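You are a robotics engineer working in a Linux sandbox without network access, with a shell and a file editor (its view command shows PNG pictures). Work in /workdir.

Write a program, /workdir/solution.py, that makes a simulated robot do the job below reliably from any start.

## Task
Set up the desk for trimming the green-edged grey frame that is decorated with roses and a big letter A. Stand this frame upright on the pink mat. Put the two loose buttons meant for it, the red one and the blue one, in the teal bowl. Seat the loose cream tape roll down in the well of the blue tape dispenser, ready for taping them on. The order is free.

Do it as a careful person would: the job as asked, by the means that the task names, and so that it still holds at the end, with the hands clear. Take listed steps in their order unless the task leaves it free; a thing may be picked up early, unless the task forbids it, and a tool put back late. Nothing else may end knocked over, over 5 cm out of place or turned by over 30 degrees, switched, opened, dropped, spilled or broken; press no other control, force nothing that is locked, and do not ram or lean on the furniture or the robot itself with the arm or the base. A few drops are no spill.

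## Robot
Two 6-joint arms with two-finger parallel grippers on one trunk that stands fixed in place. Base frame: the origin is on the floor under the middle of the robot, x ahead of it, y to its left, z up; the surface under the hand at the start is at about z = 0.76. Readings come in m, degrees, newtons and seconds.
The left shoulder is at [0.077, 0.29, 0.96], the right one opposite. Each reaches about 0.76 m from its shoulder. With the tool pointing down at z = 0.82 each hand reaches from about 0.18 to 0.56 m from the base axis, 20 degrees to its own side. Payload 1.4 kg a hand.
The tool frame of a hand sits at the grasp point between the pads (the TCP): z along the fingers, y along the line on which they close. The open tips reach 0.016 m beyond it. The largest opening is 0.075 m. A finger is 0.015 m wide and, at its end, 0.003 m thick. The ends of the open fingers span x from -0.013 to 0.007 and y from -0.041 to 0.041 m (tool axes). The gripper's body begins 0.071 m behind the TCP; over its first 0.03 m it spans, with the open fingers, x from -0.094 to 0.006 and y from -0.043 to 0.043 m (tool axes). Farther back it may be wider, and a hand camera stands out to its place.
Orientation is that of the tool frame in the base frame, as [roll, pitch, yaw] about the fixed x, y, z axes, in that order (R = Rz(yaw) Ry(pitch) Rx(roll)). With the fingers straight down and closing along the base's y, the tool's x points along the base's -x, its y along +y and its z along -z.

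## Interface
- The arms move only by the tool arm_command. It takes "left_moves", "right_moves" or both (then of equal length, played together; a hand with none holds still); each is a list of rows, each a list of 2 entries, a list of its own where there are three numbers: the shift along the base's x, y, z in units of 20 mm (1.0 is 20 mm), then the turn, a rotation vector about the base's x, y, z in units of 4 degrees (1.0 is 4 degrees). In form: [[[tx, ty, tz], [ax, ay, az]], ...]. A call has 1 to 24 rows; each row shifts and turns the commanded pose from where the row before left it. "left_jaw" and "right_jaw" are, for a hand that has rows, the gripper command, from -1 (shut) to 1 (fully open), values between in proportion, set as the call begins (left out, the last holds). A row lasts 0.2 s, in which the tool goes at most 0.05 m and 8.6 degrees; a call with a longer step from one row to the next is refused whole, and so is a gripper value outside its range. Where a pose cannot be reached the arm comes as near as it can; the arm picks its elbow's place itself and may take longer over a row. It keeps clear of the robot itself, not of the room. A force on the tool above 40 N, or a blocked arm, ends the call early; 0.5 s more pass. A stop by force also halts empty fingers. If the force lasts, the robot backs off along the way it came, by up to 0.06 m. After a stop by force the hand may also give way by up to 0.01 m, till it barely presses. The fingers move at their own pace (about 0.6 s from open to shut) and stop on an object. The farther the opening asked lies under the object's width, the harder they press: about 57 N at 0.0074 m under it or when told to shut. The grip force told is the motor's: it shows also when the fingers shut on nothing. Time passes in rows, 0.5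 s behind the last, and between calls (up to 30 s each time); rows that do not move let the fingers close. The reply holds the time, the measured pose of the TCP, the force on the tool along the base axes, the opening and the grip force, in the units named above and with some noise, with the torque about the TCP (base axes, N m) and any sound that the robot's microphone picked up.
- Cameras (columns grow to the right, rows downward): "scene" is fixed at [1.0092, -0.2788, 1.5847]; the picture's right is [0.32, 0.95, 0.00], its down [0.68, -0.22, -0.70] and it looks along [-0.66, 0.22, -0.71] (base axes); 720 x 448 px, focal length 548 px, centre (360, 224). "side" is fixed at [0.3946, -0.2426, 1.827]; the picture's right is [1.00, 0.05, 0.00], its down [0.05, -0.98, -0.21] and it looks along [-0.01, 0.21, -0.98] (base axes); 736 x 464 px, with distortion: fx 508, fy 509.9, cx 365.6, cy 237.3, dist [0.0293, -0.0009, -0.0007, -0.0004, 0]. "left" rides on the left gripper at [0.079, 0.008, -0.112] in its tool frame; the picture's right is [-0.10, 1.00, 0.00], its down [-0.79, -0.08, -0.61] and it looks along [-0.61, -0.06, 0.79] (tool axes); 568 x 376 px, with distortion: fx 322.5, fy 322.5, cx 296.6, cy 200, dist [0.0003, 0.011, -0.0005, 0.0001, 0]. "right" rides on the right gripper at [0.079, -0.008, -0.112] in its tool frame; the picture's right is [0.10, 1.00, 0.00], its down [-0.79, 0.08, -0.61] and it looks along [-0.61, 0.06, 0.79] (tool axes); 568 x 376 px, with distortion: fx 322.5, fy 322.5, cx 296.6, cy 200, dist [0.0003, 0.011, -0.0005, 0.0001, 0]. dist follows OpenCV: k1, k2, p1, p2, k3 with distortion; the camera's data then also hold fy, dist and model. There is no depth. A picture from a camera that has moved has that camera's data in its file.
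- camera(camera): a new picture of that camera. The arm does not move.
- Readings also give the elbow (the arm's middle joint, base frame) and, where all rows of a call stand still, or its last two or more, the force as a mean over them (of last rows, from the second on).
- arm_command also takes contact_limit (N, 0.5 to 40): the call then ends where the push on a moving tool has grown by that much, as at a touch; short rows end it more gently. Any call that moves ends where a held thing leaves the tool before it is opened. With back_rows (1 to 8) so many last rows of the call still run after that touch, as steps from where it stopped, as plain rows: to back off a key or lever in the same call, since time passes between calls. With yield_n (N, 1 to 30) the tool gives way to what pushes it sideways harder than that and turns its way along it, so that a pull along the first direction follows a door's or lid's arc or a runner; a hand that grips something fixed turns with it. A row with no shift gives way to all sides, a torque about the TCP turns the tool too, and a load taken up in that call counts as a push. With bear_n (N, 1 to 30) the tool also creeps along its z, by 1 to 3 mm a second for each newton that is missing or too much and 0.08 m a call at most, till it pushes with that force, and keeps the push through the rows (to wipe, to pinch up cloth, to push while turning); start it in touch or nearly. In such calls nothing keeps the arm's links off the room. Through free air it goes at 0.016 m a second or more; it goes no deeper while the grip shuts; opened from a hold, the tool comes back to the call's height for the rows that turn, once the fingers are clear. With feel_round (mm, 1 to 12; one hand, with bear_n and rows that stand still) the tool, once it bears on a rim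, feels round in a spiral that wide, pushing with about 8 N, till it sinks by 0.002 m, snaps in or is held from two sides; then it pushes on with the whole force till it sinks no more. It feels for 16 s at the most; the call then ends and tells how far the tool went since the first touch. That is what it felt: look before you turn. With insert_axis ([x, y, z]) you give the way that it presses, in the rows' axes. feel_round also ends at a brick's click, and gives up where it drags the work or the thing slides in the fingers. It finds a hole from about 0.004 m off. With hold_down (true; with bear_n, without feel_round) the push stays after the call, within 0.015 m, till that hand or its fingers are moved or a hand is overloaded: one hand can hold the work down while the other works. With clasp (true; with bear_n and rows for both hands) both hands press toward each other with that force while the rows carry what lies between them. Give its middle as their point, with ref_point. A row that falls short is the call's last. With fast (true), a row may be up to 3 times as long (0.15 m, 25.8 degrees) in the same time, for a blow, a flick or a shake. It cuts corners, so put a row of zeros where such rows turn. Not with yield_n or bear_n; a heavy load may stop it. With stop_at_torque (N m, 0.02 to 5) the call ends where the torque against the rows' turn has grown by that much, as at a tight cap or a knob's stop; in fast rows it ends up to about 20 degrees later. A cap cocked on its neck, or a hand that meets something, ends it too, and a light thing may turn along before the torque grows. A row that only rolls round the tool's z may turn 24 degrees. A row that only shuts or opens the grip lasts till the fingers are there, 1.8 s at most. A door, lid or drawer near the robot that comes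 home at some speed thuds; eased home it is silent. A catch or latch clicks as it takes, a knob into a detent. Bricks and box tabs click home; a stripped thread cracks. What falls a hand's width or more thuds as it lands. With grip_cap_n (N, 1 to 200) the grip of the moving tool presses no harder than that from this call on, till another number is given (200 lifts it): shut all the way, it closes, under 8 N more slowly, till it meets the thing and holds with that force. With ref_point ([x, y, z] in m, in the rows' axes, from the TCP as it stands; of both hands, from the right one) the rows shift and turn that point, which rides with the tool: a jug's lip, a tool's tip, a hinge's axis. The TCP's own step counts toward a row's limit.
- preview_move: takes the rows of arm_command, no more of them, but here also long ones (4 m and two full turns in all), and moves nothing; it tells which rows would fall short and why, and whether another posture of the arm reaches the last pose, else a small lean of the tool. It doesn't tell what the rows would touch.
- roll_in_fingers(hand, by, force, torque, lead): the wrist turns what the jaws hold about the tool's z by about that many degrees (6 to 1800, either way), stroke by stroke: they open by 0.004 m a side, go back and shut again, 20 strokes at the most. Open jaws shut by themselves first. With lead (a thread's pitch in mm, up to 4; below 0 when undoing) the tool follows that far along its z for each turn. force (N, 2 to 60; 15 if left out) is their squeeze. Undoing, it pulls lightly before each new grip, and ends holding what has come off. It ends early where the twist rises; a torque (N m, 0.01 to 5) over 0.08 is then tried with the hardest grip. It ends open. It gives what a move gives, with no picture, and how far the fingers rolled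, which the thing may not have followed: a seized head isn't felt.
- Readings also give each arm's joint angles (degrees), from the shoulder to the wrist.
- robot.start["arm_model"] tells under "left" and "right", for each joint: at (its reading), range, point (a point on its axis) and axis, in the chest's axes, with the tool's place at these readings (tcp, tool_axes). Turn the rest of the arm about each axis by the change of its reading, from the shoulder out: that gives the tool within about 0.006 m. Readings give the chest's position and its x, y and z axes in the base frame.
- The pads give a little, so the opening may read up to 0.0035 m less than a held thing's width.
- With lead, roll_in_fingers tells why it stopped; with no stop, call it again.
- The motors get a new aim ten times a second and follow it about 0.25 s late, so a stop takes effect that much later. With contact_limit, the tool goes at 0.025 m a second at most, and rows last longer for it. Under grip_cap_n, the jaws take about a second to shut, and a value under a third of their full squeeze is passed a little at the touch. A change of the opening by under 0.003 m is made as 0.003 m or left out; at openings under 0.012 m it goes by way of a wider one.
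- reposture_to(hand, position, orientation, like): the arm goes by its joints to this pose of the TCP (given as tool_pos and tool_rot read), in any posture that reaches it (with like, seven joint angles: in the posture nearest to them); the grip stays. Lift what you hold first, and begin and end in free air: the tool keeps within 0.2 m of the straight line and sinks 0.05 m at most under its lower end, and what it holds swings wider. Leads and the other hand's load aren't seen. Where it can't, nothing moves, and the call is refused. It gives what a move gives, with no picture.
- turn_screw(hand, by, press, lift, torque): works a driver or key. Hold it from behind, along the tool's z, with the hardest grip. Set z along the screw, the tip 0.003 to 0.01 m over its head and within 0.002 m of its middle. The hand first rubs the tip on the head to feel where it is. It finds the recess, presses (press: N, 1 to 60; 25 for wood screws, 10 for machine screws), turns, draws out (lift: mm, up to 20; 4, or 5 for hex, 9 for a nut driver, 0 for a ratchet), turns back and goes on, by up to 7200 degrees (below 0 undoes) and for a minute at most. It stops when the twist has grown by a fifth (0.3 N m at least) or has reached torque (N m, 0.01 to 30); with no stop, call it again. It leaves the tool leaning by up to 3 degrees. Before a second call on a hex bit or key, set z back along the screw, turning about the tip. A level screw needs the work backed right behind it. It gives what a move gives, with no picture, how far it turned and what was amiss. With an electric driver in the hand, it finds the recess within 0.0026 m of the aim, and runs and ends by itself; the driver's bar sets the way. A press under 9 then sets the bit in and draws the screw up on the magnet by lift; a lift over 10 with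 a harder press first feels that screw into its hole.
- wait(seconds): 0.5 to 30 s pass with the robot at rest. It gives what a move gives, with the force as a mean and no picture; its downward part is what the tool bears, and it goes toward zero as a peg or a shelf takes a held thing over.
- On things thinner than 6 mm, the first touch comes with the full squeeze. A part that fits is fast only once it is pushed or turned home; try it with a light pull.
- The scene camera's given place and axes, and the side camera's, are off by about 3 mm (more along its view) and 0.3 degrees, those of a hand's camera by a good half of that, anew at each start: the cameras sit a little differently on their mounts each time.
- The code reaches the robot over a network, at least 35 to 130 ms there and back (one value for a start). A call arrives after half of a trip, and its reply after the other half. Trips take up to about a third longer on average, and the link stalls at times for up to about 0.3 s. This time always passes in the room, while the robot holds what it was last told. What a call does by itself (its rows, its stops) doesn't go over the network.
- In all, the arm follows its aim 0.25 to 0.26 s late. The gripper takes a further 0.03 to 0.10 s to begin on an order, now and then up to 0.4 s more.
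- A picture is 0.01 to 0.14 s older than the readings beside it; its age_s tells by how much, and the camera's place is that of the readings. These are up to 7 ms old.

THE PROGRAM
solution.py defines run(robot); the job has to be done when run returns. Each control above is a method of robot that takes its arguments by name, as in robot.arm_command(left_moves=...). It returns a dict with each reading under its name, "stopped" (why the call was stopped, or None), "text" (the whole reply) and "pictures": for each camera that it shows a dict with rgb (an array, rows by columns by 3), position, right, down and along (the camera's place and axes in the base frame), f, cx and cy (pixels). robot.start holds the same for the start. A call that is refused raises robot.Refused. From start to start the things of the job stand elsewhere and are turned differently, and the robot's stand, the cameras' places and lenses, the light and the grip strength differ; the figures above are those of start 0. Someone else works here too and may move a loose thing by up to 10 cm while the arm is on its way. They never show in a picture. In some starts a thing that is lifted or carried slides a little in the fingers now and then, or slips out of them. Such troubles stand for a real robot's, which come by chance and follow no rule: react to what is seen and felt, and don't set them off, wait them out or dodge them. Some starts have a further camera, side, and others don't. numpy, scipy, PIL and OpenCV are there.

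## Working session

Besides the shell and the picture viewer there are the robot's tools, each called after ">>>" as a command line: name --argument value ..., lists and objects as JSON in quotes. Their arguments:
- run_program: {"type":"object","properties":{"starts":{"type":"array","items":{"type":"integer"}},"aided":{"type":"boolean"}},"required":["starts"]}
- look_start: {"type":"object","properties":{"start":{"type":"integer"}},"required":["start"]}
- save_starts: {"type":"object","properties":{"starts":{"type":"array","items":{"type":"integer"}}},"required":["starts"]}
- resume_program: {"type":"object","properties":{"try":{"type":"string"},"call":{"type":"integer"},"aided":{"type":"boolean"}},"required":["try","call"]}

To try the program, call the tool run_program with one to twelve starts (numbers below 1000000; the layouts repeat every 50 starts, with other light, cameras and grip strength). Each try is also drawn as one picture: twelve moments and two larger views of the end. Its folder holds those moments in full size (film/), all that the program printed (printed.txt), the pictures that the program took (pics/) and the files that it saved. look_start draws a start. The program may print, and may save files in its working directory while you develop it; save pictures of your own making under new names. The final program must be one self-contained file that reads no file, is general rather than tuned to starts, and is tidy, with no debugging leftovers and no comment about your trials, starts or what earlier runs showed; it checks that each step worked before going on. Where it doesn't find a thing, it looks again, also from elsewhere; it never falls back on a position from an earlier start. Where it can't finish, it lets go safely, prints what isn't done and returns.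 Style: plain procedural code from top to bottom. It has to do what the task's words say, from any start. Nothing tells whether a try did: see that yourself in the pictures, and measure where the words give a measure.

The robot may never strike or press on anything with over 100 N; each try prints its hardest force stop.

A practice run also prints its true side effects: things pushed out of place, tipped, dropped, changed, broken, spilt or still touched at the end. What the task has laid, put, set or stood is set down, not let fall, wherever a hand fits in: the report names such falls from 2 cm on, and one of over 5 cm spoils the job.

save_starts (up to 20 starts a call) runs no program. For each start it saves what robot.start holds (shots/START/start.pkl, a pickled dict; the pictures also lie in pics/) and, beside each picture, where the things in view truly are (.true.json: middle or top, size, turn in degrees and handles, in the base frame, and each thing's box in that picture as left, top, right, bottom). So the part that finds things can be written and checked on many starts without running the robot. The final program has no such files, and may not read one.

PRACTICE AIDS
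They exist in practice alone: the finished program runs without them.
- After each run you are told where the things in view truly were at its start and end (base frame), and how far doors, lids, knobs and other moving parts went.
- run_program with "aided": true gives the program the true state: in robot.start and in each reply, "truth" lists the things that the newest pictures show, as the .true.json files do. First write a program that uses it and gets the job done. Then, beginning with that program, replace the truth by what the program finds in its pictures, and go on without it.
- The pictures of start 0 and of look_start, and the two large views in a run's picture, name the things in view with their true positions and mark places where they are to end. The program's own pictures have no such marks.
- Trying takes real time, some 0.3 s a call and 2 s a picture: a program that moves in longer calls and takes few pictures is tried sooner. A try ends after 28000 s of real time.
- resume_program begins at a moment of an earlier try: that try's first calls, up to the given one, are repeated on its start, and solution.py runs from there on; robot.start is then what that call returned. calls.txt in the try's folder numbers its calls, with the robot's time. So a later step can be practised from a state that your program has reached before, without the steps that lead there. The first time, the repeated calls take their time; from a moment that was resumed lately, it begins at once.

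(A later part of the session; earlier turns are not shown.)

```bash
cd /workdir/runs; grep -v '^  #' 009_start4/say.txt | cut -c1-200 | head -150
```

```text
  pic#6 l  q=0.78 a=1682 chi=2 [-0.  -2.4  0.3  0.4 -0.2  0.4]
  pic#8 l  q=0.69 a=1971 chi=3 [-0.4 -5.2  0.2  0.7  0.1  0.2]
  pic#10 l  q=0.73 a=1935 chi=2 [ 0.7 -0.4 -0.5 -0.1 -0.2 -0.3]
  pic#14 r  q=0.71 a=1937 chi=10 [ -4.6 -11.    0.2  -0.2  -0.7  -0.1]
  pic#16 r  q=0.63 a=1719 chi=2 [ 0.1  0.9  1.9  0.3  0.4 -0. ]
  pic#18 r  q=0.69 a=1637 chi=6 [-0.8 -2.5 -3.1  0.7  0.   0.4]
find frame [436.2 303.9 829. ] yaw 5 err [-7.8  5.9  0. ] -0.0 [1.68]
find dispenser [495.  -54.6 788. ] yaw 1 [1.6]
find bowl [ 479.5 -260.3  783. ] yaw 0 err [-5.5  3.7  0. ] [2.06]
find roll [427.7  76.4 785.5] yaw -23 err [-6.3  5.4  0.5] 0.4 [1.65 0.37]
find red button [355.9 192.  762. ] yaw 0 err [-8.1  5.   0. ] [1.73 0.52]
find blue button [352.7 -84.2 762. ] yaw 0 err [-5.3  3.8  0. ] [1.97 0.52]
PLAN roll right final 7.8 place [ 0.502 -0.055  0.78 ] skew [0. 0. 0.] q [ 43.  60.  53.  53.  84. -25.] [ 30.  53.  61.  52. 101.  26.]
  pic#27 r  q=0.57 a=721 chi=4 [-1.9  1.4  0.6 -0.7  0.1 -0.2]
refit roll [497.7  39.5 785.5] yaw 112 err [-5.3  5.5 -0.5] 0.0 [0.09 1.34] True
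setback
PLAN roll right final 7.6 place [ 0.502 -0.055  0.78 ] skew [0. 0. 0.] q [ 38.  55.  65.  34. 100.  12.] [ 31.  44.  81.  32. 107.  25.]
  pic#32 r  q=0.73 a=758 chi=7 [ 0.3  1.7  2.2 -0.3  0.5  0.4]
refit roll [497.6  39.6 785.5] yaw 113 err [-5.4  5.6 -0.5] 0.6 [1.13 1.13] False
  pic#36 r  q=0.71 a=472 chi=1 [-0.6  0.4  0.6 -0.1  0.2 -0. ]
refit roll [497.4  39.9 785.5] yaw 113 err [-5.6  5.9 -0.5] 0.9 [1.36 1.36] False
took roll right
  pic#42 r  q=0.83 a=827 chi=2 [ 0.   1.5  0.1 -0.2  0.1  0. ]
regauge roll [502.1 -55.7 847.2] yaw 91 err [-0.9  6.3 -4.8] 0.2 [1.29] [-0.9  0.2  5.5 -8.3 -0.  -5.2]
sight dispenser [495.2 -54.3 788. ] yaw 0 err [-4.8  5.7  0. ] 0.5 [1.41] [-0.2 -0.8 87.3]
over [-1.6  2.3 84.2]
  pic#50 r  q=0.87 a=971 chi=2 [ 0.4 -0.3  0.3 -0.  -0.  -0.2]
regauge roll [500.1 -55.4 838.9] yaw 89 err [-0.9  5.6 -4.1] -0.8 [1.14] [ 0.2 -0.5 -0.9  7.2  0.  21.3]
sight dispenser [494.8 -54.4 788. ] yaw -0 err [-5.2  5.6  0. ] -0.2 [1.16] [-2.3 -1.5 78.6]
near [-0.5  0.8 61.2]
down [-1.6 -1.1 52.5] 46.7
down [-2.6 -0.7 52.8] 46.7
down [-2.9 -0.8 51.5] 46.7
  pic#56 r  q=0.87 a=737 chi=2 [ 0.6 -0.5  0.5 -0.1 -0.1 -0.2]
regauge roll [501.5 -56.5 814.8] yaw 90 err [-0.5  5.5 -1.2] -0.4 [0.86] [-2.3  0.1 -1.5 -0.3 -0.  -1.2]
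sight dispenser [495.6 -54.8 788. ] yaw -1 err [-4.4  5.2  0. ] -0.8 [0.98] [-0.7 -1.5 54.5]
  pic#59 r  q=0.82 a=826 chi=1 [ 0.4  0.5  0.1 -0.1  0.2 -0. ]
regauge roll [501.8 -55.8 846.2] yaw 89 err [ 0.8  5.2 -4.8] -1.1 [1.31] [ 1.4 -0.1  2.9 -4.2  0.   7.5]
sight dispenser [495.3 -54.4 788. ] yaw -0 err [-4.7  5.6  0. ] -0.2 [1.35] [-1.2 -0.6 85.8]
over [ 0.3  0.2 86.5]
  pic#66 r  q=0.86 a=812 chi=1 [-0.   0.7  0.5  0.   0.  -0.1]
regauge roll [499.  -54.9 827.7] yaw 90 err [-3.   5.1 -1.3] -0.5 [1.24] [ 0.7 -0.4 -4.4  4.1  0.  -1.2]
sight dispenser [495.9 -55.3 788. ] yaw -1 err [-4.1  4.7  0. ] -1.0 [1.03] [-3.5 -0.2 68.3]
near [ 0.3 -0.1 60.4]
down [-0.4 -0.1 58.2] 49.5
down [ 2.7 -0.3 51.9] 49.5
  pic#71 r  q=0.86 a=728 chi=4 [-0.9  1.4  0.1 -0.1 -0.   0.1]
regauge roll [499.4 -55.5 814.1] yaw 88 err [-7.6  4.5  1.1] -1.9 [0.96] [ 3.3  0.1 -5.2 17.9  0.   7.6]
sight dispenser [495.9 -55.8 788. ] yaw -1 err [-4.1  4.2  0. ] -1.4 [0.97] [-3.8  0.1 53.9]
  pic#74 r  q=0.83 a=890 chi=1 [ 0.   0.6  0.5 -0.1  0.2  0.1]
regauge roll [508.1 -56.2 846.2] yaw 88 err [-2.9  4.8 -2.8] -1.8 [1.25] [-2.6  0.2  6.5  1.6  0.   1.2]
sight dispenser [495.3 -54.6 788. ] yaw -1 err [-4.7  5.4  0. ] -0.6 [1.34] [ 4.9  0.3 86.4]
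over [-0.5  0.7 86.6]
  pic#78 r  q=0.86 a=823 chi=0 [ 0.2  0.4  0.1 -0.1 -0.  -0.2]
regauge roll [504.  -55.4 828. ] yaw 90 err [-2.   5.6 -1. ] -0.6 [1.17] [ -1.7  -0.1  -1.1  -8.7  -0.  -12.6]
sight dispenser [496.2 -54.2 788. ] yaw 0 err [-3.8  5.8  0. ] 0.4 [1.11] [ 1.3 -0.6 68. ]
near [ 0.3  0.2 61.2]
down [ 1.   0.5 50.2] 49.9
  pic#82 r  q=0.86 a=755 chi=2 [ 0.4 -0.4  0.5 -0.1  0.  -0.2]
regauge roll [498.9 -55.9 813.1] yaw 89 err [-8.1  5.1  1.1] -2.0 [0.95] [ 4.2 -0.4 -5.2  4.2  0.  15.3]
sight dispenser [495.4 -53.3 788. ] yaw 1 err [-4.6  6.7  0. ] 0.8 [0.95] [-5.  -0.8 52.9]
  pic#86 r  q=0.91 a=1065 chi=1 [ 1.  -0.2  0.7 -0.   0.2 -0. ]
seated roll [502.2 -54.9 796.1] yaw 89 err [-4.8  5.1  1.1] 0.5 [0.77]
setback
PLAN frame left final 6.6 place [ 0.668 -0.02   0.762] skew [0. 0. 0.] q [-27.   3. 143.  -8.  48.  13.] [22. 49. 77. -2. 82. 45.]
  pic#94 l  q=0.53 a=425 chi=3 [-3.6 -1.8  0.5 -0.2  0.3  0.2]
refit frame [436.1 304.7 829. ] yaw 6 err [-7.9  6.7  0. ] 0.9 [1.59 1.59] False
  pic#100 l  q=0.51 a=352 chi=1 [-1.4 -0.3  0.8 -0.1  0.2  0.1]
refit frame [435.9 304.6 829. ] yaw 7 err [-8.1  6.6  0. ] 2.4 [1.52 1.52] False
took frame left
  pic#107 l  q=0.40 a=358 chi=14 [ 0.8  0.4 -6.2  0.9  0.1  0.1]
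regauge frame [658.5 -11.8 836.1] yaw -1 err [-6.5  7.2 -0.9] 1.4 [1.53] [-2.1  0.2 -2.5  1.9 18.4 -1.4]
  pic#117 l  q=0.47 a=360 chi=11 [ 0.5 -4.4 -1.   0.5  0.3  0. ]
refit frame [662.7 -17.3 831. ] yaw -0 err [-5.3  6.7  0. ] 0.9 [1.58 1.58] False
PLAN red button right final 5.7 place [ 0.479 -0.26   0.776] skew [0. 0. 0.] q [  68.   74.   43.   59.  114. -115.] [  7.  48.  78.  50.  88. -25.]
  pic#125 r  q=0.51 a=251 chi=7 [ 6.4 -1.6 -3.1 -0.1  2.1 -0.2]
refit red button [356.6 192.6 762. ] yaw 0 err [-7.4  5.6  0. ] [1.98 1.98] False
  pic#129 r  q=0.55 a=166 chi=7 [-3.  -0.1 -1.5  0.1 -0.   0.3]
refit red button [357.  192.3 762. ] yaw 0 err [-7.   5.3  0. ] [2. 2.] False
took red button right
setback
  pic#138 l  q=0.83 a=2210 chi=2 [-1.5 -0.5  0.4  0.  -0.3  0.2]
  pic#140 l  q=0.72 a=2086 chi=2 [-0.6  0.6  1.6 -0.  -0.2  0.2]
  pic#142 l  q=0.64 a=1865 chi=3 [ 0.3  1.9 -0.4 -0.3 -0.4 -0.2]
  pic#146 r  q=0.88 a=2440 chi=9 [-2.6 -3.5 -2.5 -0.2 -0.5 -0.1]
  pic#148 r  q=0.67 a=2022 chi=3 [ 1.4  1.6  2.5 -0.   0.2 -0.2]
  pic#150 r  q=0.76 a=1776 chi=4 [-1.3 -0.4 -2.4  0.3 -0.1  0.3]
find frame [164.7 496.3 829. ] yaw 179 err [-503.3  520.3   -2. ] 0.0 [0.89]
find dispenser [494.8 -54.6 788. ] yaw 0 [1.26]
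find bowl [ 479.5 -260.2  783. ] yaw 0 err [-5.5  3.8  0. ] [2.06]
find roll [589.7 446.6 785.5] yaw -2 err [ 82.7 506.6  -9.5] 88.5 [0.84 0.77]
find red button [379.6 190.1 762. ] yaw 0 err [-7.4  5.1  0. ] [1.72 0.52]
find blue button [352.7 -84.3 762. ] yaw 0 err [-5.3  3.7  0. ] [1.94 0.53]
PLAN blue button right final 7.0 place [ 0.48  -0.26   0.776] skew [0. 0. 0.] q [ 35.  36. 105.  40. 103.  77.] [  6.  46.  83.  51.  81. -71.]
  pic#158 r  q=0.69 a=591 chi=2 [ 0.7 -1.9  1.6  0.1  0.1 -0.1]
refit blue button [352.4 -83.5 762. ] yaw 0 err [-5.6  4.5  0. ] [2.13 2.13] False
  pic#162 r  q=0.63 a=309 chi=2 [-1.2  0.6  0.5 -0.1 -0.1  0.2]
refit blue button [352.  -83.4 762. ] yaw 0 err [-6.   4.6  0. ] [2.1 2.1] False
took blue button right
  pic#169 r  q=0.65 a=607 chi=10 [-1.7  4.8  0.7 -0.4 -0.2  0.2]
refit bowl [ 481.  -261.3  783. ] yaw 0 err [-4.   2.7  0. ] [1.99 1.99] False
  pic#177 r  q=0.61 a=569 chi=2 [-0.5  1.  -0.1 -0.1 -0.   0.1]
in bowl blue button [ 481.3 -260.7  769. ] yaw 0 err [-3.7  4.3  0. ] [2.23]
PLAN red button left STOPOVER 12.4 place [0.37 0.08 0.76] skew [0. 0. 0.] q [ 28.  31. 115.  33.  92. -91.] [ 43.  40.  99.  40.  91. -76.]
  pic#183 l  q=0.52 a=324 chi=5 [ 2.1  1.7  2.3  0.1 -0.3  0.1]
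refit red button [379.9 190.4 762. ] yaw 0 err [-7.1  5.4  0. ] [1.98 1.98] False
  pic#187 l  q=0.38 a=150 chi=1 [ 0.   1.   1.2  0.1 -0.3 -0. ]
refit red button [380.1 190.4 762. ] yaw 0 err [-6.9  5.4  0. ] [1.94 1.94] False
took red button left
  pic#194 l  q=0.57 a=258 chi=3 [ 1.8  1.4  0.8 -0.1 -0.1  0. ]
  pic#200 l  q=0.56 a=265 chi=3 [-0.9 -1.1 -0.6 -0.  -0.  -0.2]
refit red button [369.4  81.  762. ] yaw 0 err [-5.6  5.   0. ] [1.68 1.68] False
PLAN red button left STOPOVER 12.7 place [0.37 0.08 0.76] skew [0. 0. 0.] q [34. 46. 87. 45. 91. 21.] [ 40.  45.  90.  44.  91. -33.]
  pic#206 l  q=0.75 a=546 chi=2 [-0.2 -0.7  0.5  0.  -0.3 -0.2]
refit red button [368.4  81.2 762. ] yaw 0 err [-6.6  5.2  0. ] [1.88 1.88] False
  pic#210 l  q=0.71 a=301 chi=5 [ 1.2  1.   0.2  0.  -0.1  0.3]
refit red button [368.1  80.7 762. ] yaw 0 err [-6.9  4.7  0. ] [1.92 1.92] False
took red button left
  pic#216 l  q=0.34 a=224 chi=2 [ 1.3  1.5  0.5 -0.  -0.1  0.1]
  pic#222 l  q=0.39 a=266 chi=3 [-0.3 -1.1 -0.1 -0.   0.  -0.2]
refit red button [370.5  78.9 762. ] yaw -60 err [-6.5  4.9  0. ] [1.66 1.66] False
PLAN red button left STOPOVER 12.7 place [0.37 0.08 0.76] skew [0. 0. 0.] q [33. 45. 89. 45. 91. 35.] [36. 47. 87. 46. 91.  7.]
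  pic#228 l  q=0.77 a=581 chi=2 [-0.2 -1.2  0.6 -0.  -0.  -0.2]
refit red button [367.7  78.6 762. ] yaw -60 err [-9.3  4.6  0. ] [1.82 1.82] False
  pic#232 l  q=0.68 a=237 chi=3 [ 0.9  0.9 -0.1 -0.  -0.1  0.3]
refit red button [368.6  78.  762. ] yaw -60 err [-8.4  4.   0. ] [1.68 1.68] False
took red button left
  pic#240 l  q=0.77 a=585 chi=1 [ 0.4  0.7  0.  -0.1 -0.2  0.1]
  pic#246 l  q=0.70 a=506 chi=1 [ 0.2  0.1 -0.7  0.  -0.1 -0.1]
refit red button [369.8  79.2 762. ] yaw -90 err [-6.2  4.2  0. ] [1.68 1.68] False
PLAN red button left STOPOVER 12.6 place [0.37 0.08 0.76] skew [0. 0. 0.] q [  49.   35.  112.   29.  103. -100.] [ 48.  44.  96.  43. 103. -70.]
  pic#253 l  q=0.48 a=261 chi=2 [ 1.1  2.4  0.8 -0.2 -0.2  0.1]
refit red button [369.5  78.9 762. ] yaw -90 err [-6.5  3.9  0. ] [1.99 1.99] False
  pic#257 l  q=0.45 a=151 chi=6 [-3.4 -0.5  1.7 -0.  -1.1 -0.3]
refit red button [369.8  79.6 762. ] yaw -90 err [-6.2  4.6  0. ] [1.97 1.97] False
took red button left
setback
  pic#269 l  q=0.83 a=2188 chi=1 [-1.3 -0.6  0.1  0.  -0.2  0.2]
  pic#271 l  q=0.73 a=2122 chi=1 [-0.8 -0.9  0.9 -0.  -0.   0.2]
  pic#273 l  q=0.72 a=2161 chi=2 [ 0.4  0.   0.6 -0.2 -0.1 -0.3]
  pic#277 r  q=0.88 a=2411 chi=6 [-2.  -3.3 -1.5 -0.1 -0.4 -0.1]
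  pic#279 r  q=0.66 a=1837 chi=4 [ 1.6  1.6  2.9 -0.1  0.2 -0.2]
  pic#281 r  q=0.74 a=1778 chi=2 [ 0.1 -0.   1.3  0.2  0.3  0. ]
find frame [147.  516.1 829. ] yaw -175 err [-521.   540.1   -2. ] 5.7 [0.95]
find dispenser [494.9 -54.5 788. ] yaw 0 [1.25]
find bowl [ 479.6 -260.3  783. ] yaw 0 err [-5.4  3.7  0. ] [2.05]
find roll [589.1 447.8 785.5] yaw 3 err [ 82.1 507.8  -9.5] -86.0 [0.8  0.73]
find red button [378.7  85.8 762. ] yaw 0 err [-7.3  4.8  0. ] [1.7  1.36]
find blue button [ 480.5 -259.7  769. ] yaw 0 err [-4.5  5.3  0. ] [1.57 2.28]
PLAN red button right final 6.9 place [ 0.48  -0.26   0.776] skew [0. 0. 0.] q [49. 64. 53. 56. 96. 17.] [  6.  45.  86.  44.  85. -41.]
```

View /workdir/runs/009_start4/film.png

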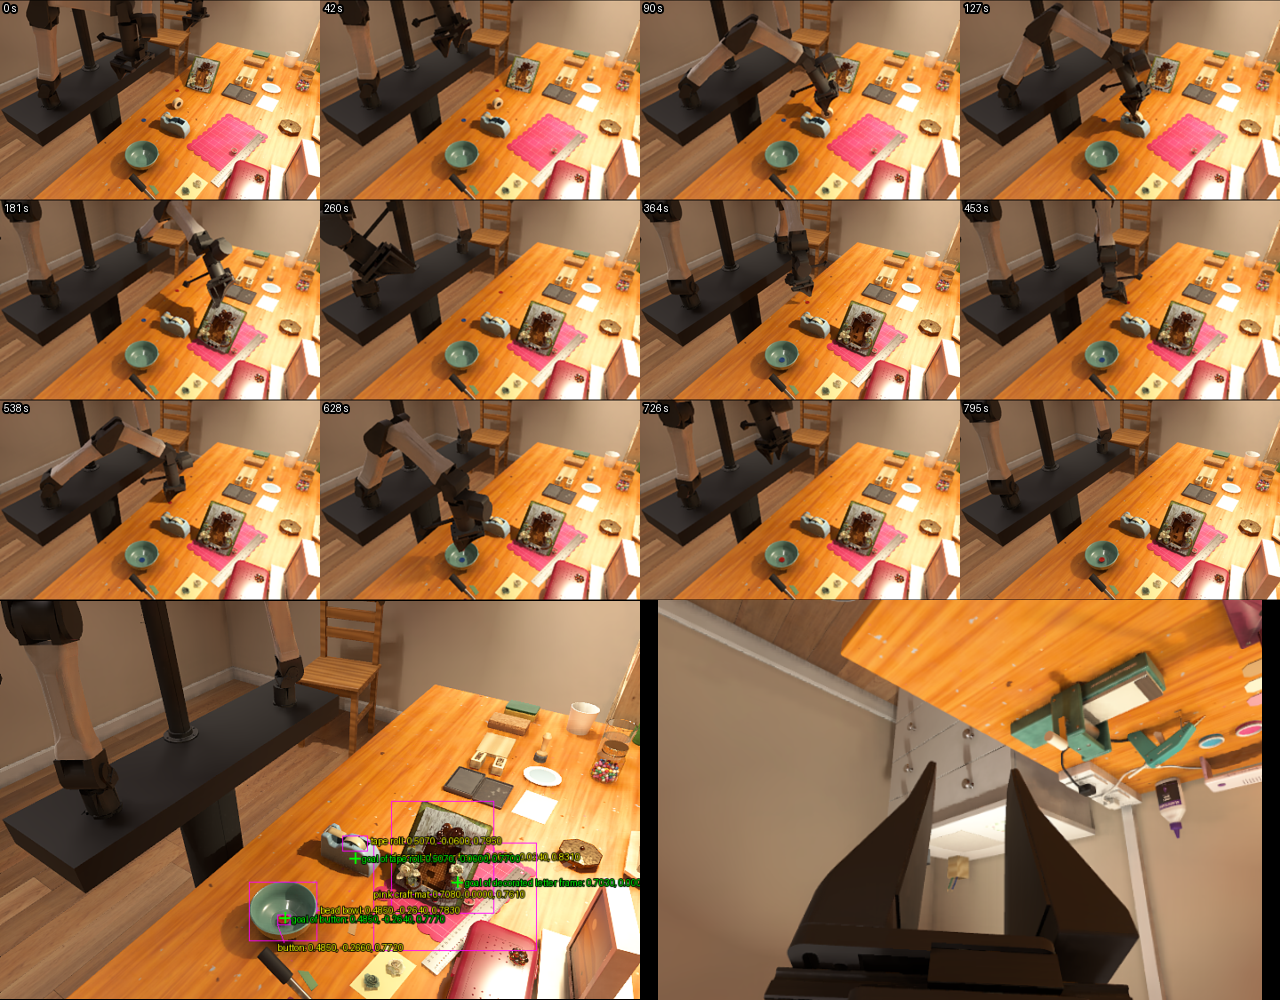

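```bash
cd /workdir/runs; grep -v '^  #' 009_start4/say.txt | cut -c1-200 | tail -n +151 | grep -v pic#; echo; sed -n '/pic#36/,/pic#86/p' 009_start4/say.txt | grep '^  #' | cut -c1-170; sed -n '/pic#125/,/pic#138/p' 009_start4/say.txt | cut -c1-170
```

```text
refit red button [377.2  85.7 762. ] yaw 0 err [-8.8  4.7  0. ] [1.83 1.83] False
refit red button [378.2  85.6 762. ] yaw 0 err [-7.8  4.6  0. ] [1.64 1.64] False
took red button right
setback
find frame [148.4 515.  829. ] yaw -176 err [-519.6  539.    -2. ] 5.1 [0.96]
find dispenser [494.9 -54.6 788. ] yaw 0 [1.23]
find bowl [ 479.7 -260.4  783. ] yaw 0 err [-5.3  3.6  0. ] [2.06]
find roll [ 442.7 -285.4  785.5] yaw 32 err [ -64.3 -225.4   -9.5] -57.3 [0.8  0.74]
find red button [379.1  85.8 762. ] yaw 0 err [-6.9  4.8  0. ] [1.71 1.34]
find blue button [ 480.5 -259.7  769. ] yaw 0 err [-4.5  5.3  0. ] [1.57 2.27]
PLAN red button right final 6.9 place [ 0.48  -0.26   0.776] skew [0. 0. 0.] q [49. 63. 54. 56. 95. 16.] [  6.  45.  85.  45.  84. -41.]
refit red button [378.9  85.6 762. ] yaw 0 err [-7.1  4.6  0. ] [1.83 1.83] False
refit red button [379.3  85.  762. ] yaw 0 err [-6.7  4.   0. ] [1.65 1.65] False
took red button right
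refit bowl [ 480.  -261.5  783. ] yaw 0 err [-5.   2.5  0. ] [2.02 2.02] False
in bowl red button [ 482.4 -260.5  769. ] yaw 0 err [-2.6  4.5  0. ] [1.33]
find frame [331.1 530.7 829. ] yaw -90 err [-336.9  554.7   -2. ] -88.7 [0.99]
find dispenser [494.8 -54.4 788. ] yaw 0 [1.25]
find bowl [ 479.8 -260.2  783. ] yaw 0 err [-5.2  3.8  0. ] [2.01]
find roll [582.6 445.2 785.5] yaw 175 err [ 75.6 505.2  -9.5] 86.4 [0.79 0.74]
find red button [ 482.  -261.4  769. ] yaw 0 err [-3.   3.6  0. ] [1.02 2.22]
find blue button [ 482.  -261.4  769. ] yaw 0 err [-3.   3.6  0. ] [0.57 1.42]
find frame [663.  -17.9 829. ] yaw -1 err [-5.   6.1 -2. ] 0.4 [1.39]
find dispenser [494.8 -54.4 788. ] yaw 0 [1.39]
find bowl [ 479.6 -259.9  783. ] yaw 0 err [-5.4  4.1  0. ] [1.94]
find roll [588.7 446.2 785.5] yaw 5 err [ 81.7 506.2  -9.5] -83.5 [0.89 0.75]
find red button [ 481.9 -261.5  769. ] yaw 0 err [-3.1  3.5  0. ] [1.17 2.29]
find blue button [ 481.9 -261.5  769. ] yaw 0 err [-3.1  3.5  0. ] [0.64 1.46]
find frame [662.9 -18.2 829. ] yaw -1 err [-5.1  5.8 -2. ] 0.0 [1.43]
find dispenser [494.6 -54.9 788. ] yaw 0 [1.28]
find bowl [ 479.3 -260.2  783. ] yaw 0 err [-5.7  3.8  0. ] [2.01]
find roll [581.9 445.8 785.5] yaw 4 err [ 74.9 505.8  -9.5] -85.1 [0.88 0.73]
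find red button [ 481.8 -261.5  769. ] yaw 0 err [-3.2  4.5 -3. ] [1.06 2.2 ]
find blue button [ 481.8 -261.5  769. ] yaw 0 err [-3.2  4.5 -3. ] [0.58 1.44]
cpu 114.900178133

  #37 t=88.7 r n=4  [0.4964, 0.0218, 0.8038] F [-2.3, -1.6, 1.0] gap 0.0479 0.1  
  #38 t=89.9 r n=2 {'grip_cap_n': 200, 'right_jaw': -1.0} [0.4963, 0.0216, 0.804] F [-3.2, -2.1, 0.6] gap 0.018 52.0  
  #39 t=92.2 r n=9  [0.4944, 0.0191, 0.848] F [-0.5, 0.1, -2.5] gap 0.018 52.0  
  #40 t=96.3 r n=9  [0.4941, -0.07, 0.8712] F [6.0, 3.9, 0.1] gap 0.018 52.4  
  #41 t=97.0 r n=1  [0.494, -0.07, 0.8711] F [4.4, 3.7, -0.4] gap 0.018 52.3  
  #43 t=98.8 r n=4  [0.4948, -0.0676, 0.8729] F [-3.4, -2.9, -0.6] gap 0.018 51.9  
  #44 t=100.2 r n=4  [0.4954, -0.0675, 0.8712] F [-0.1, 0.3, 1.4] gap 0.018 52.2  
  #45 t=101.6 r n=4  [0.4923, -0.0696, 0.8669] F [-4.2, -2.7, 0.1] gap 0.018 52.4  
  #46 t=103.1 r n=5  [0.4966, -0.068, 0.8732] F [2.9, 1.7, 0.1] gap 0.018 51.8  
  #47 t=104.5 r n=4  [0.4927, -0.0667, 0.868] F [3.9, 2.7, 0.0] gap 0.018 52.0  
  #48 t=106.1 r n=10 {'contact_limit': 8} [0.492, -0.0686, 0.8621] F [-1.8, 0.2, -0.2] gap 0.018 52.3 stopped in row 5 (right hand): the force on the tool changed by as m
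  #49 t=106.9 r n=1  [0.492, -0.0686, 0.8621] F [-1.1, -0.9, 0.0] gap 0.018 52.1  
  #51 t=109.1 r n=6  [0.4935, -0.0664, 0.8449] F [1.4, 0.7, 2.1] gap 0.018 52.1  
  #52 t=111.1 r n=8 {'contact_limit': 8} [0.4926, -0.0687, 0.8359] F [-2.0, -1.5, -0.1] gap 0.018 51.9 stopped in row 7 (right hand): the force on the tool changed by as 
  #53 t=112.1 r n=7 {'contact_limit': 8} [0.4919, -0.0682, 0.8367] F [1.1, 0.1, -0.1] gap 0.018 51.4 stopped in row 2 (right hand): the force on the tool changed by as mu
  #54 t=114.1 r n=7 {'contact_limit': 8} [0.4915, -0.0684, 0.8356] F [2.3, 2.7, 3.4] gap 0.018 51.3  
  #55 t=114.9 r n=1  [0.4915, -0.0683, 0.8356] F [2.6, 0.5, 3.2] gap 0.018 52.1  
  #57 t=117.8 r n=10  [0.492, -0.0675, 0.8706] F [-0.4, -0.5, -3.1] gap 0.018 52.1  
  #58 t=118.6 r n=1  [0.4921, -0.0675, 0.8706] F [0.3, -0.1, -3.0] gap 0.018 51.8  
  #60 t=120.5 r n=5  [0.4933, -0.0664, 0.8718] F [4.7, 2.2, 0.3] gap 0.018 51.6  
  #61 t=121.9 r n=4  [0.4911, -0.0662, 0.8696] F [4.9, 3.0, -1.2] gap 0.018 52.0  
  #62 t=123.3 r n=4  [0.4939, -0.067, 0.8718] F [0.8, 1.4, -0.8] gap 0.018 51.8  
  #63 t=124.6 r n=4  [0.4933, -0.0665, 0.8709] F [1.0, -0.6, 0.6] gap 0.018 52.2  
  #64 t=127.0 r n=9 {'contact_limit': 8} [0.4919, -0.0666, 0.8483] F [-0.6, 0.1, 1.0] gap 0.018 51.9  
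  #65 t=127.8 r n=1  [0.4918, -0.0666, 0.8482] F [0.4, 0.2, 1.4] gap 0.018 51.7  
  #67 t=129.7 r n=5  [0.4963, -0.0674, 0.8404] F [-7.2, -6.0, 0.2] gap 0.018 52.1  
  #68 t=131.1 r n=9 {'contact_limit': 8} [0.4961, -0.0676, 0.8386] F [-3.2, -1.6, 0.1] gap 0.018 52.0 stopped in row 4 (right hand): the force on the tool changed by as m
  #69 t=133.5 r n=9 {'contact_limit': 8} [0.4984, -0.0676, 0.8317] F [-0.2, -0.2, 1.2] gap 0.018 51.7  
  #70 t=134.2 r n=1  [0.4984, -0.0677, 0.8317] F [-0.3, 0.6, 0.8] gap 0.018 51.9  
  #72 t=137.2 r n=10  [0.502, -0.0686, 0.8682] F [-0.2, 0.1, -2.3] gap 0.018 52.0  
  #73 t=137.9 r n=1  [0.5021, -0.0686, 0.8683] F [-0.6, 0.4, -2.3] gap 0.018 51.4  
  #75 t=140.2 r n=5  [0.4959, -0.0671, 0.8686] F [4.8, 3.1, 0.0] gap 0.018 52.1  
  #76 t=142.7 r n=10 {'contact_limit': 8} [0.4962, -0.0685, 0.8473] F [-0.1, 0.1, 1.6] gap 0.018 51.5  
  #77 t=143.5 r n=1  [0.4961, -0.0685, 0.8472] F [0.1, 0.8, 1.3] gap 0.018 52.4  
  #79 t=145.3 r n=4  [0.4959, -0.0669, 0.8408] F [-3.8, -3.8, 0.7] gap 0.018 52.1  
  #80 t=147.6 r n=9 {'contact_limit': 8} [0.4971, -0.0675, 0.8304] F [-1.0, -0.5, 1.3] gap 0.018 51.6  
  #81 t=148.4 r n=1  [0.4971, -0.0675, 0.8303] F [-0.8, -0.4, 1.7] gap 0.018 52.2  
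  #83 t=149.9 r n=2 {'right_jaw': -0.040000000000000036} [0.4975, -0.0673, 0.8299] F [0.2, -0.2, 1.7] gap 0.036 0.1  
  #84 t=152.5 r n=10  [0.4703, -0.0676, 0.8763] F [4.4, 2.0, 0.0] gap 0.036 0.1  
  #85 t=153.3 r n=1  [0.4702, -0.0676, 0.8763] F [4.0, 2.2, 0.2] gap 0.036 0.1  
  #364 t=704.4 l n=20  [0.3529, 0.1258, 1.0651] F [-1.2, 1.3, -1.6] gap 0.04 0.1  
  #366 t=709.8 l n=22  [0.2889, 0.2945, 1.1151] F [-0.1, -2.3, 2.7] gap 0.04 0.0  
  #368 t=715.9 l n=24  [0.233, 0.501, 1.1282] F [-2.8, -4.1, -6.4] gap 0.04 0.1  
  #369 t=716.8 l n=2  [0.23, 0.5041, 1.1284] F [-1.0, -2.9, -4.2] gap 0.04 0.0  
  #370 t=721.0 r n=18  [0.3943, -0.256, 1.0953] F [-0.5, -1.2, 1.4] gap 0.0313 0.1  
  #372 t=726.0 r n=20  [0.3578, -0.1237, 1.0623] F [-4.8, -3.2, -5.4] gap 0.0313 0.0  
  #374 t=731.5 r n=22  [0.292, -0.2938, 1.1144] F [1.0, 1.7, 1.8] gap 0.0313 0.0  
  #376 t=737.3 r n=24  [0.2354, -0.5014, 1.1275] F [-1.8, 2.2, -7.4] gap 0.0313 0.0  
  #377 t=738.2 r n=2  [0.2342, -0.5047, 1.1287] F [-1.6, 1.7, -3.9] gap 0.0313 0.0  
  #380 t=751.8 l n=19  [0.3506, 0.3243, 1.1274] F [0.9, 1.7, 1.0] gap 0.04 0.1  
  #382 t=757.7 l n=24  [0.2933, 0.1295, 1.0374] F [-2.6, 4.0, -4.0] gap 0.04 0.1  
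  #383 t=759.1 l n=4  [0.2891, 0.119, 1.0384] F [-1.4, 2.8, -2.2] gap 0.04 0.0  
  #385 t=763.8 l n=18  [0.3074, 0.3163, 1.1126] F [0.7, -0.8, 1.3] gap 0.04 0.0  
  #387 t=769.7 l n=24  [0.2385, 0.4917, 1.1225] F [-0.9, -1.4, -3.8] gap 0.04 0.2  
  #388 t=771.1 l n=4  [0.232, 0.5056, 1.1284] F [-2.2, -3.8, -6.2] gap 0.04 0.0  
  #389 t=775.5 r n=19  [0.3544, -0.3232, 1.1286] F [-0.7, 0.0, -0.3] gap 0.0313 0.1  
  #391 t=781.4 r n=24  [0.2972, -0.1304, 1.0368] F [-0.7, -1.6, -2.8] gap 0.0313 0.1  
  #392 t=782.7 r n=4  [0.2929, -0.1163, 1.0365] F [-2.3, -2.4, -2.4] gap 0.0313 0.1  
  #394 t=787.4 r n=18  [0.3112, -0.3153, 1.1126] F [0.3, 2.1, 1.7] gap 0.0313 0.0  
  #396 t=793.3 r n=24  [0.2407, -0.4917, 1.1234] F [-1.7, 2.0, -5.0] gap 0.0313 0.1  
  #397 t=794.7 r n=4  [0.2337, -0.5044, 1.128] F [-0.3, 1.7, -0.5] gap 0.0313 0.0  
  pic#125 r  q=0.51 a=251 chi=7 [ 6.4 -1.6 -3.1 -0.1  2.1 -0.2]
refit red button [356.6 192.6 762. ] yaw 0 err [-7.4  5.6  0. ] [1.98 1.98] False
  #126 t=212.5 r n=6  [0.3534, 0.1812, 0.8126] F [-0.6, 0.9, 1.4] gap 0.04 0.1  
  #127 t=214.4 r n=7  [0.3623, 0.1823, 0.7823] F [-2.6, -6.1, 0.5] gap 0.04 0.0  
  #128 t=216.0 r n=5  [0.3624, 0.1823, 0.7823] F [-2.0, -5.5, 1.1] gap 0.04 0.0  
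  pic#129 r  q=0.55 a=166 chi=7 [-3.  -0.1 -1.5  0.1 -0.   0.3]
refit red button [357.  192.3 762. ] yaw 0 err [-7.   5.3  0. ] [2. 2.] False
  #130 t=217.3 r n=7 {'contact_limit': 7} [0.3619, 0.1818, 0.7819] F [-4.2, -10.7, 1.3] gap 0.04 0.1 stopped in row 2 (right hand): the force on the tool changed by as mu
  #131 t=219.8 r n=8 {'contact_limit': 11} [0.3653, 0.1814, 0.7779] F [1.4, 4.0, 0.5] gap 0.04 0.0 stopped in row 8 (right hand): the force on the tool changed by as much
  #132 t=221.0 r n=2 {'grip_cap_n': 200, 'right_jaw': -1.0} [0.366, 0.1817, 0.7786] F [0.4, 1.0, 0.9] gap 0.0 40.6  
took red button right
setback
  #133 t=222.1 r n=2 {'right_jaw': 0.06666666666666665} [0.3657, 0.181, 0.7785] F [-3.0, -5.7, 0.3] gap 0.04 0.0  
  #134 t=224.7 r n=10  [0.3428, 0.1771, 0.8212] F [1.1, 1.2, -2.2] gap 0.04 0.0  
  #135 t=230.1 r n=24  [0.4278, -0.4191, 1.0701] F [6.2, -0.5, 3.4] gap 0.04 0.0  
  #136 t=233.2 r n=13  [0.2316, -0.505, 1.1296] F [1.7, -0.4, 1.7] gap 0.04 0.1  
  #137 t=237.4 l n=18  [0.3804, 0.2986, 1.1204] F [0.0, 1.4, 1.0] gap 0.0583 0.0  
  pic#138 l  q=0.83 a=2210 chi=2 [-1.5 -0.5  0.4  0.  -0.3  0.2]
```

```bash
cd /workdir/runs; grep -v '^  #' 009_start2/say.txt | grep -v 'pic#.*[lr]  q' | cut -c1-160 | head -130; cat ../dev/sh.py
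```

```text
find frame [377.4 286.6 829. ] yaw 97 err [ 4.4 -9.4  0. ] -1.0 [1.63]
find dispenser [452.7 -17.5 788. ] yaw -0 [1.68]
find bowl [ 344.  -208.6  783. ] yaw 0 err [ 1.  -7.6  0. ] [2.05]
find roll [413.2  67.  785.5] yaw 41 err [ 3.2 -8.   0.5] -0.1 [1.59 0.37]
find red button [336.7 184.6 762. ] yaw 0 err [ 3.7 -9.4  0. ] [1.57 0.53]
find blue button [349.3  24.  762. ] yaw 0 err [ 3.3 -8.   0. ] [1.96 0.53]
PLAN roll left final 7.9 place [ 0.464 -0.018  0.78 ] skew [0. 0. 0.] q [ 31.  41.  87.  46.  84. -15.] [37. 52. 64. 52. 99. 39.]
refit roll [413.5  67.4 785.5] yaw 41 err [ 3.5 -7.6  0.5] 0.2 [1.83 1.83] False
refit roll [413.3  67.3 785.5] yaw 41 err [ 3.3 -7.7  0.5] -0.4 [1.24 0.9 ] False
took roll left
regauge roll [458.6 -17.2 854.1] yaw 89 err [ 2.6 -8.2 -0.9] -1.7 [1.25] [-0.5  0.5 -0.7  1.1 -0.   7.5]
sight dispenser [452.6 -17.7 788. ] yaw -1 err [ 2.6 -7.7  0. ] -0.6 [1.34] [-0.8  0.4 93.8]
over [ 0.7 -1.5 86.6]
regauge roll [460.  -20.6 843.9] yaw 90 err [ 3.  -7.6 -1.1] -1.4 [1.18] [ 0.1  0.3 -0.2  8.5 -0.  -5.6]
sight dispenser [452.5 -17.8 788. ] yaw -1 err [ 2.5 -7.8  0. ] -1.1 [1.36] [ 0.4 -2.6 83.9]
near [11.1 -1.9 69.9]
down [14.5 -1.2 72.6] 48.8
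down [10.6 -0.4 69.3] 48.8
down [10.7 -0.  69.8] 48.8
regauge roll [470.2 -19.  830.5] yaw 90 err [ 3.2 -8.  -0.5] -1.0 [1.11] [-0.1  0.1  0.1 -0.7  0.  -8. ]
sight dispenser [452.4 -18.  788. ] yaw -1 err [ 2.4 -8.   0. ] -1.0 [1.25] [10.8 -0.9 70.1]
regauge roll [459.1 -19.2 851. ] yaw 88 err [ 3.1 -8.2 -1. ] -1.5 [1.08] [-0.1  0.1  0.2  0.1 -0.   3.8]
sight dispenser [452.3 -17.8 788. ] yaw -1 err [ 2.3 -7.8  0. ] -0.6 [1.35] [-0.7 -0.9 90.3]
over [-0.7  0.6 85.5]
regauge roll [458.8 -19.4 844.1] yaw 91 err [ 2.8 -6.4 -0.9] -0.2 [1.1] [  0.1   0.2  -0.3 -14.9  -0.  -18.2]
sight dispenser [452.7 -17.6 788. ] yaw -1 err [ 2.7 -7.6 -0. ] -0.9 [1.35] [-0.5 -1.9 83.9]
near [-3.4  0.6 56.3]
down [-1.6  1.2 57. ] 48.4
down [-2.1  0.4 57.4] 48.4
down [-0.3 -0.2 53.4] 48.4
regauge roll [460.4 -17.4 814.3] yaw 89 err [ 3.4 -7.4 -0.7] 0.2 [0.77] [ -0.5  -0.5   0.2 -15.    0.    3.4]
sight dispenser [454.7 -18.5 788. ] yaw -1 err [ 4.7 -8.5 -0. ] -1.3 [0.99] [ 0.4  0.2 54.1]
regauge roll [458.  -18.5 852.5] yaw 89 err [ 4.  -7.5 -1.5] -0.1 [1.09] [ 0.3 -0.   0.5 -4.4  0.  -0.3]
sight dispenser [452.3 -17.8 788. ] yaw -1 err [ 2.3 -7.8 -0. ] -1.2 [1.32] [-4.2  0.2 91.6]
over [-0.5 -0.1 85.8]
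regauge roll [459.5 -18.6 844.7] yaw 88 err [ 3.5 -7.6 -1.3] 0.0 [1.14] [ 0.2  0.2 -0.5 15.2 -0.   5.3]
sight dispenser [452.2 -17.7 788. ] yaw -1 err [ 2.2 -7.7 -0. ] -0.8 [1.3] [ 0.4 -0.2 84.4]
near [ 0.1 -0.7 60.9]
down [ 1.4 -0.1 50.5] 48.3
regauge roll [463.9 -18.  809.1] yaw 88 err [ 6.9 -7.  -2.9] -1.6 [0.62] [ -2.9  -0.4   3.1 -13.1   0.   19.9]
sight dispenser [454.5 -18.2 788. ] yaw -2 err [ 4.5 -8.2 -0. ] -1.6 [1.] [ 4.8  0.2 48.9]
seated roll [461.3 -18.  793.9] yaw 89 err [ 4.3 -7.  -1.1] -1.2 [0.9]
PLAN frame left final 7.0 place [0.644 0.028 0.762] skew [0. 0. 0.] q [-25. -21. 158.  10.  77.  79.] [16. 43. 79. 22. 92. 98.]
refit frame [377.2 286.5 829. ] yaw 97 err [ 4.2 -9.5  0. ] -1.0 [1.53 1.53] False
refit frame [376.8 286.5 829. ] yaw 97 err [ 3.8 -9.5  0. ] -0.7 [1.5 1.5] False
took frame left
regauge frame [627.7  39.6 838.5] yaw 80 err [ 1.7 -8.4  2.5] -1.2 [1.31] [-1.4  3.8 -1.6  5.5 -0.  16.2]
refit frame [638.5  27.7 831. ] yaw 80 err [ 2.5 -7.3  0. ] -0.8 [1.34 1.33] False
PLAN red button right final 6.7 place [ 0.344 -0.209  0.776] skew [0. 0. 0.] q [61. 61. 59. 37. 90.  4.] [ 17.  21. 124.  30.  96.  49.]
refit red button [336.4 184.  762. ] yaw 0 err [  3.4 -10.    0. ] [1.97 1.97] False
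refit red button [336.5 183.  762. ] yaw 0 err [  3.5 -11.    0. ] [1.88 1.88] False
took red button right
setback
find frame [638.9  27.  829. ] yaw 81 err [ 2.9 -8.  -2. ] -0.2 [1.3]
find dispenser [452.6 -17.6 788. ] yaw -1 [1.4]
find bowl [ 344.6 -208.9  783. ] yaw 0 err [ 1.6 -7.9  0. ] [2.06]
find roll [460.8 -17.8 793.6] yaw 89 err [ 3.8 -6.8 -1.4] -0.9 [0.9  0.96]
find red button [347.4 197.5 762. ] yaw 0 err [ 4.4 -9.5  0. ] [1.61 0.53]
find blue button [349.5  24.3 762. ] yaw 0 err [ 3.5 -7.7  0. ] [1.92 0.53]
PLAN red button left final 6.7 place [ 0.345 -0.209  0.776] skew [0. 0. 0.] q [ 25.  26. 124.  33.  87. -92.] [  60.   66.   48.   56.   80. -101.]
refit red button [347.1 198.5 762. ] yaw 0 err [ 4.1 -8.5  0. ] [1.92 1.92] False
refit red button [346.9 198.6 762. ] yaw 0 err [ 3.9 -8.4  0. ] [1.8 1.8] False
took red button left
refit bowl [ 344.1 -208.8  783. ] yaw 0 err [ 1.1 -7.8  0. ] [1.99 1.99] False
in bowl red button [ 341.6 -207.6  769. ] yaw 0 err [ 2.6 -6.6  0. ] [2.33]
PLAN blue button left final 6.4 place [ 0.344 -0.209  0.776] skew [0. 0. 0.] q [  47.   40.  101.   44.   87. -100.] [  60.   65.   49.   55.   79. -100.]
refit blue button [349.9  24.6 762. ] yaw 0 err [ 3.9 -7.4  0. ] [2.13 2.13] False
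refit blue button [350.   24.2 762. ] yaw 0 err [ 4.  -7.8  0. ] [2.11 2.11] False
took blue button left
refit bowl [ 342.9 -209.   783. ] yaw 0 err [ 0.9 -8.   0. ] [1.96 1.96] False
in bowl blue button [ 337.8 -210.   769. ] yaw 0 err [ 0.8 -7.  -3. ] [2.19]
find frame [639.2  27.2 829. ] yaw 81 err [ 3.2 -7.8 -2. ] -0.4 [1.33]
find dispenser [452.7 -17.5 788. ] yaw -0 [1.39]
find bowl [ 341.3 -209.5  783. ] yaw 0 err [ 1.3 -7.5  0. ] [2.03]
find roll [461.  -18.3 793.9] yaw 91 err [ 4.  -7.3 -1.1] 0.8 [0.91 0.96]
find red button [ 338.9 -209.7  769. ] yaw 0 err [ 1.9 -6.7 -3. ] [1.14 1.37]
find blue button [ 338.9 -209.7  769. ] yaw 0 err [ 1.9 -6.7 -3. ] [1.37 2.3 ]
find frame [640.2  26.5 829. ] yaw 80 err [ 4.2 -8.5 -2. ] -0.6 [1.3]
find dispenser [452.7 -17.6 788. ] yaw -1 [1.39]
find bowl [ 340.7 -209.1  783. ] yaw 0 err [ 0.7 -7.1  0. ] [2.01]
find roll [548.8 475.4 785.5] yaw 3 err [ 91.8 486.4  -9.5] -86.7 [1.02 0.85]
find red button [ 338.9 -210.2  769. ] yaw 0 err [ 1.9 -7.2 -3. ] [1.19 1.37]
find blue button [ 338.9 -209.8  769. ] yaw 0 err [ 1.9 -6.8 -3. ] [1.34 2.28]
PLAN roll left final 5.7 place [ 0.46  -0.018  0.78 ] skew [0. 0. 0.] q [-15.  65.  45.  67. 117.  79.] [ 40.  44.  81.  35. 106.  39.]
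refit roll [550.1 464.8 785.5] yaw 3 err [ 93.1 475.8  -9.5] -86.6 [0.96 1.04] False
refit roll [551.1 463.6 785.5] yaw 1 err [ 94.1 474.6  -9.5] -89.0 [1.   0.99] False
took roll left
setback
find frame [639.1  27.  829. ] yaw 81 err [ 3.1 -8.  -2. ] -0.4 [1.28]
find dispenser [452.6 -17.7 788. ] yaw -0 [1.4]
find bowl [ 341.8 -209.7  783. ] yaw 0 err [ 1.8 -7.7  0. ] [2.04]
find roll [458.8 -17.7 792.1] yaw 89 err [ 1.8 -6.7 -2.9] -0.9 [0.94 0.96]
find red button [ 338.7 -210.   769. ] yaw 0 err [ 1.7 -7.  -3. ] [1.15 1.36]
find blue button [ 338.7 -209.9  769. ] yaw 0 err [ 1.7 -6.9 -3. ] [1.36 2.29]
find frame [639.   27.8 829. ] yaw 81 err [ 3.  -7.2 -2. ] -0.1 [1.39]
find dispenser [452.8 -17.4 788. ] yaw -1 [1.25]
find bowl [ 341.1 -209.9  783. ] yaw 0 err [ 1.1 -7.9  0. ] [2.01]
find roll [546.2 470.  785.5] yaw -178 err [ 89.2 481.   -9.5] -87.6 [0.94 0.85]
find red button [ 338.7 -209.4  769. ] yaw 0 err [ 1.7 -6.4 -3. ] [1.14 1.4 ]
find blue button [ 338.7 -209.4  769. ] yaw 0 err [ 1.7 -6.4 -3. ] [1.46 2.3 ]
find frame [639.1  27.3 829. ] yaw 81 err [ 3.1 -7.7 -2. ] 0.1 [1.52]
find dispenser [452.5 -17.5 788. ] yaw -0 [1.41]
find bowl [ 341.6 -209.5  783. ] yaw 0 err [ 1.6 -7.5  0. ] [1.98]
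find roll [546.6 469.  785.5] yaw -180 err [ 89.6 480.   -9.5] -89.7 [1.01 0.92]
find red button [ 338.9 -209.6  769. ] yaw 0 err [ 1.9 -6.6 -3. ] [1.19 1.37]
find blue button [ 338.8 -209.7  769. ] yaw 0 err [ 1.8 -6.7 -3. ] [1.25 2.24]
PLAN roll left final 6.0 place [ 0.46  -0.017  0.78 ] skew [0. 0. 0.] q [-15.  62.  50.  64. 116.  76.] [ 39.  45.  79.  36. 106.  38.]
refit roll [545.7 464.9 785.5] yaw -176 err [ 88.7 475.9  -9.5] -85.7 [1.06 1.14] False
refit roll [548.  508.8 785.5] yaw -9 err [ 91.  519.8  -9.5] 80.8 [0.96 1.13] True
setback
PLAN roll left final 6.3 place [ 0.46  -0.017  0.78 ] skew [0. 0. 0.] q [-20.  62.  50.  56. 114.  60.] [ 39.  46.  77.  36. 106.  38.]
refit roll [545.  466.2 785.5] yaw 0 err [ 88.  477.2  -9.5] -89.8 [0.78 1.18] True
setback
PLAN roll left final 6.0 place [ 0.46  -0.017  0.78 ] skew [0. 0. 0.] q [-16.  62.  50.  63. 117.  76.] [ 39.  46.  78.  36. 106.  38.]
refit roll [545.6 463.9 785.5] yaw 4 err [ 88.6 474.9  -9.5] -86.4 [1.04 1.16] False
refit roll [545.9 465.9 785.5] yaw 7 err [ 88.9 476.9  -9.5] -83.5 [1.12 1.19] False
took roll left
setback
find frame [639.1  27.4 829. ] yaw 81 err [ 3.1 -7.6 -2. ] -0.2 [1.31]
find dispenser [452.6 -17.6 788. ] yaw -0 [1.4]
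find bowl [ 341.5 -209.6  783. ] yaw 0 err [ 1.5 -7.6  0. ] [2.05]
find roll [458.8 -17.6 792.2] yaw 88 err [ 1.8 -6.6 -2.8] -1.6 [0.92 0.98]
find red button [ 338.8 -210.1  769. ] yaw 0 err [ 1.8 -7.1 -3. ] [1.14 1.35]
find blue button [ 339.  -209.6  769. ] yaw 0 err [ 2.  -6.6 -3. ] [1.35 2.28]
find frame [640.1  26.9 829. ] yaw 80 err [ 4.1 -8.1 -2. ] -0.9 [1.33]
find dispenser [452.6 -17.4 788. ] yaw -1 [1.19]
find bowl [ 341.8 -210.8  783. ] yaw 0 err [ 1.8 -8.8  0. ] [2.04]
find roll [546.2 475.6 785.5] yaw 2 err [ 89.2 486.6  -9.5] -87.8 [0.99 0.84]
find red button [ 338.9 -209.4  769. ] yaw 0 err [ 1.9 -6.4 -3. ] [1.01 1.4 ]
find blue button [ 338.8 -209.4  769. ] yaw 0 err [ 1.8 -6.4 -3. ] [1.54 2.31]
import sys
from common import *
run=sys.argv[1]; cols=int(sys.argv[2]); names=sys.argv[3:]
fs=[]
for n in names: fs+=sorted(glob.glob(f'/workdir/runs/{run}*/pics/{n}*.png'))
ims=[cv2.imread(f)[:,:,::-1] for f in fs]
sheet(ims,cols,'/workdir/tmp/s.png',[os.path.basename(f) for f in fs])
```

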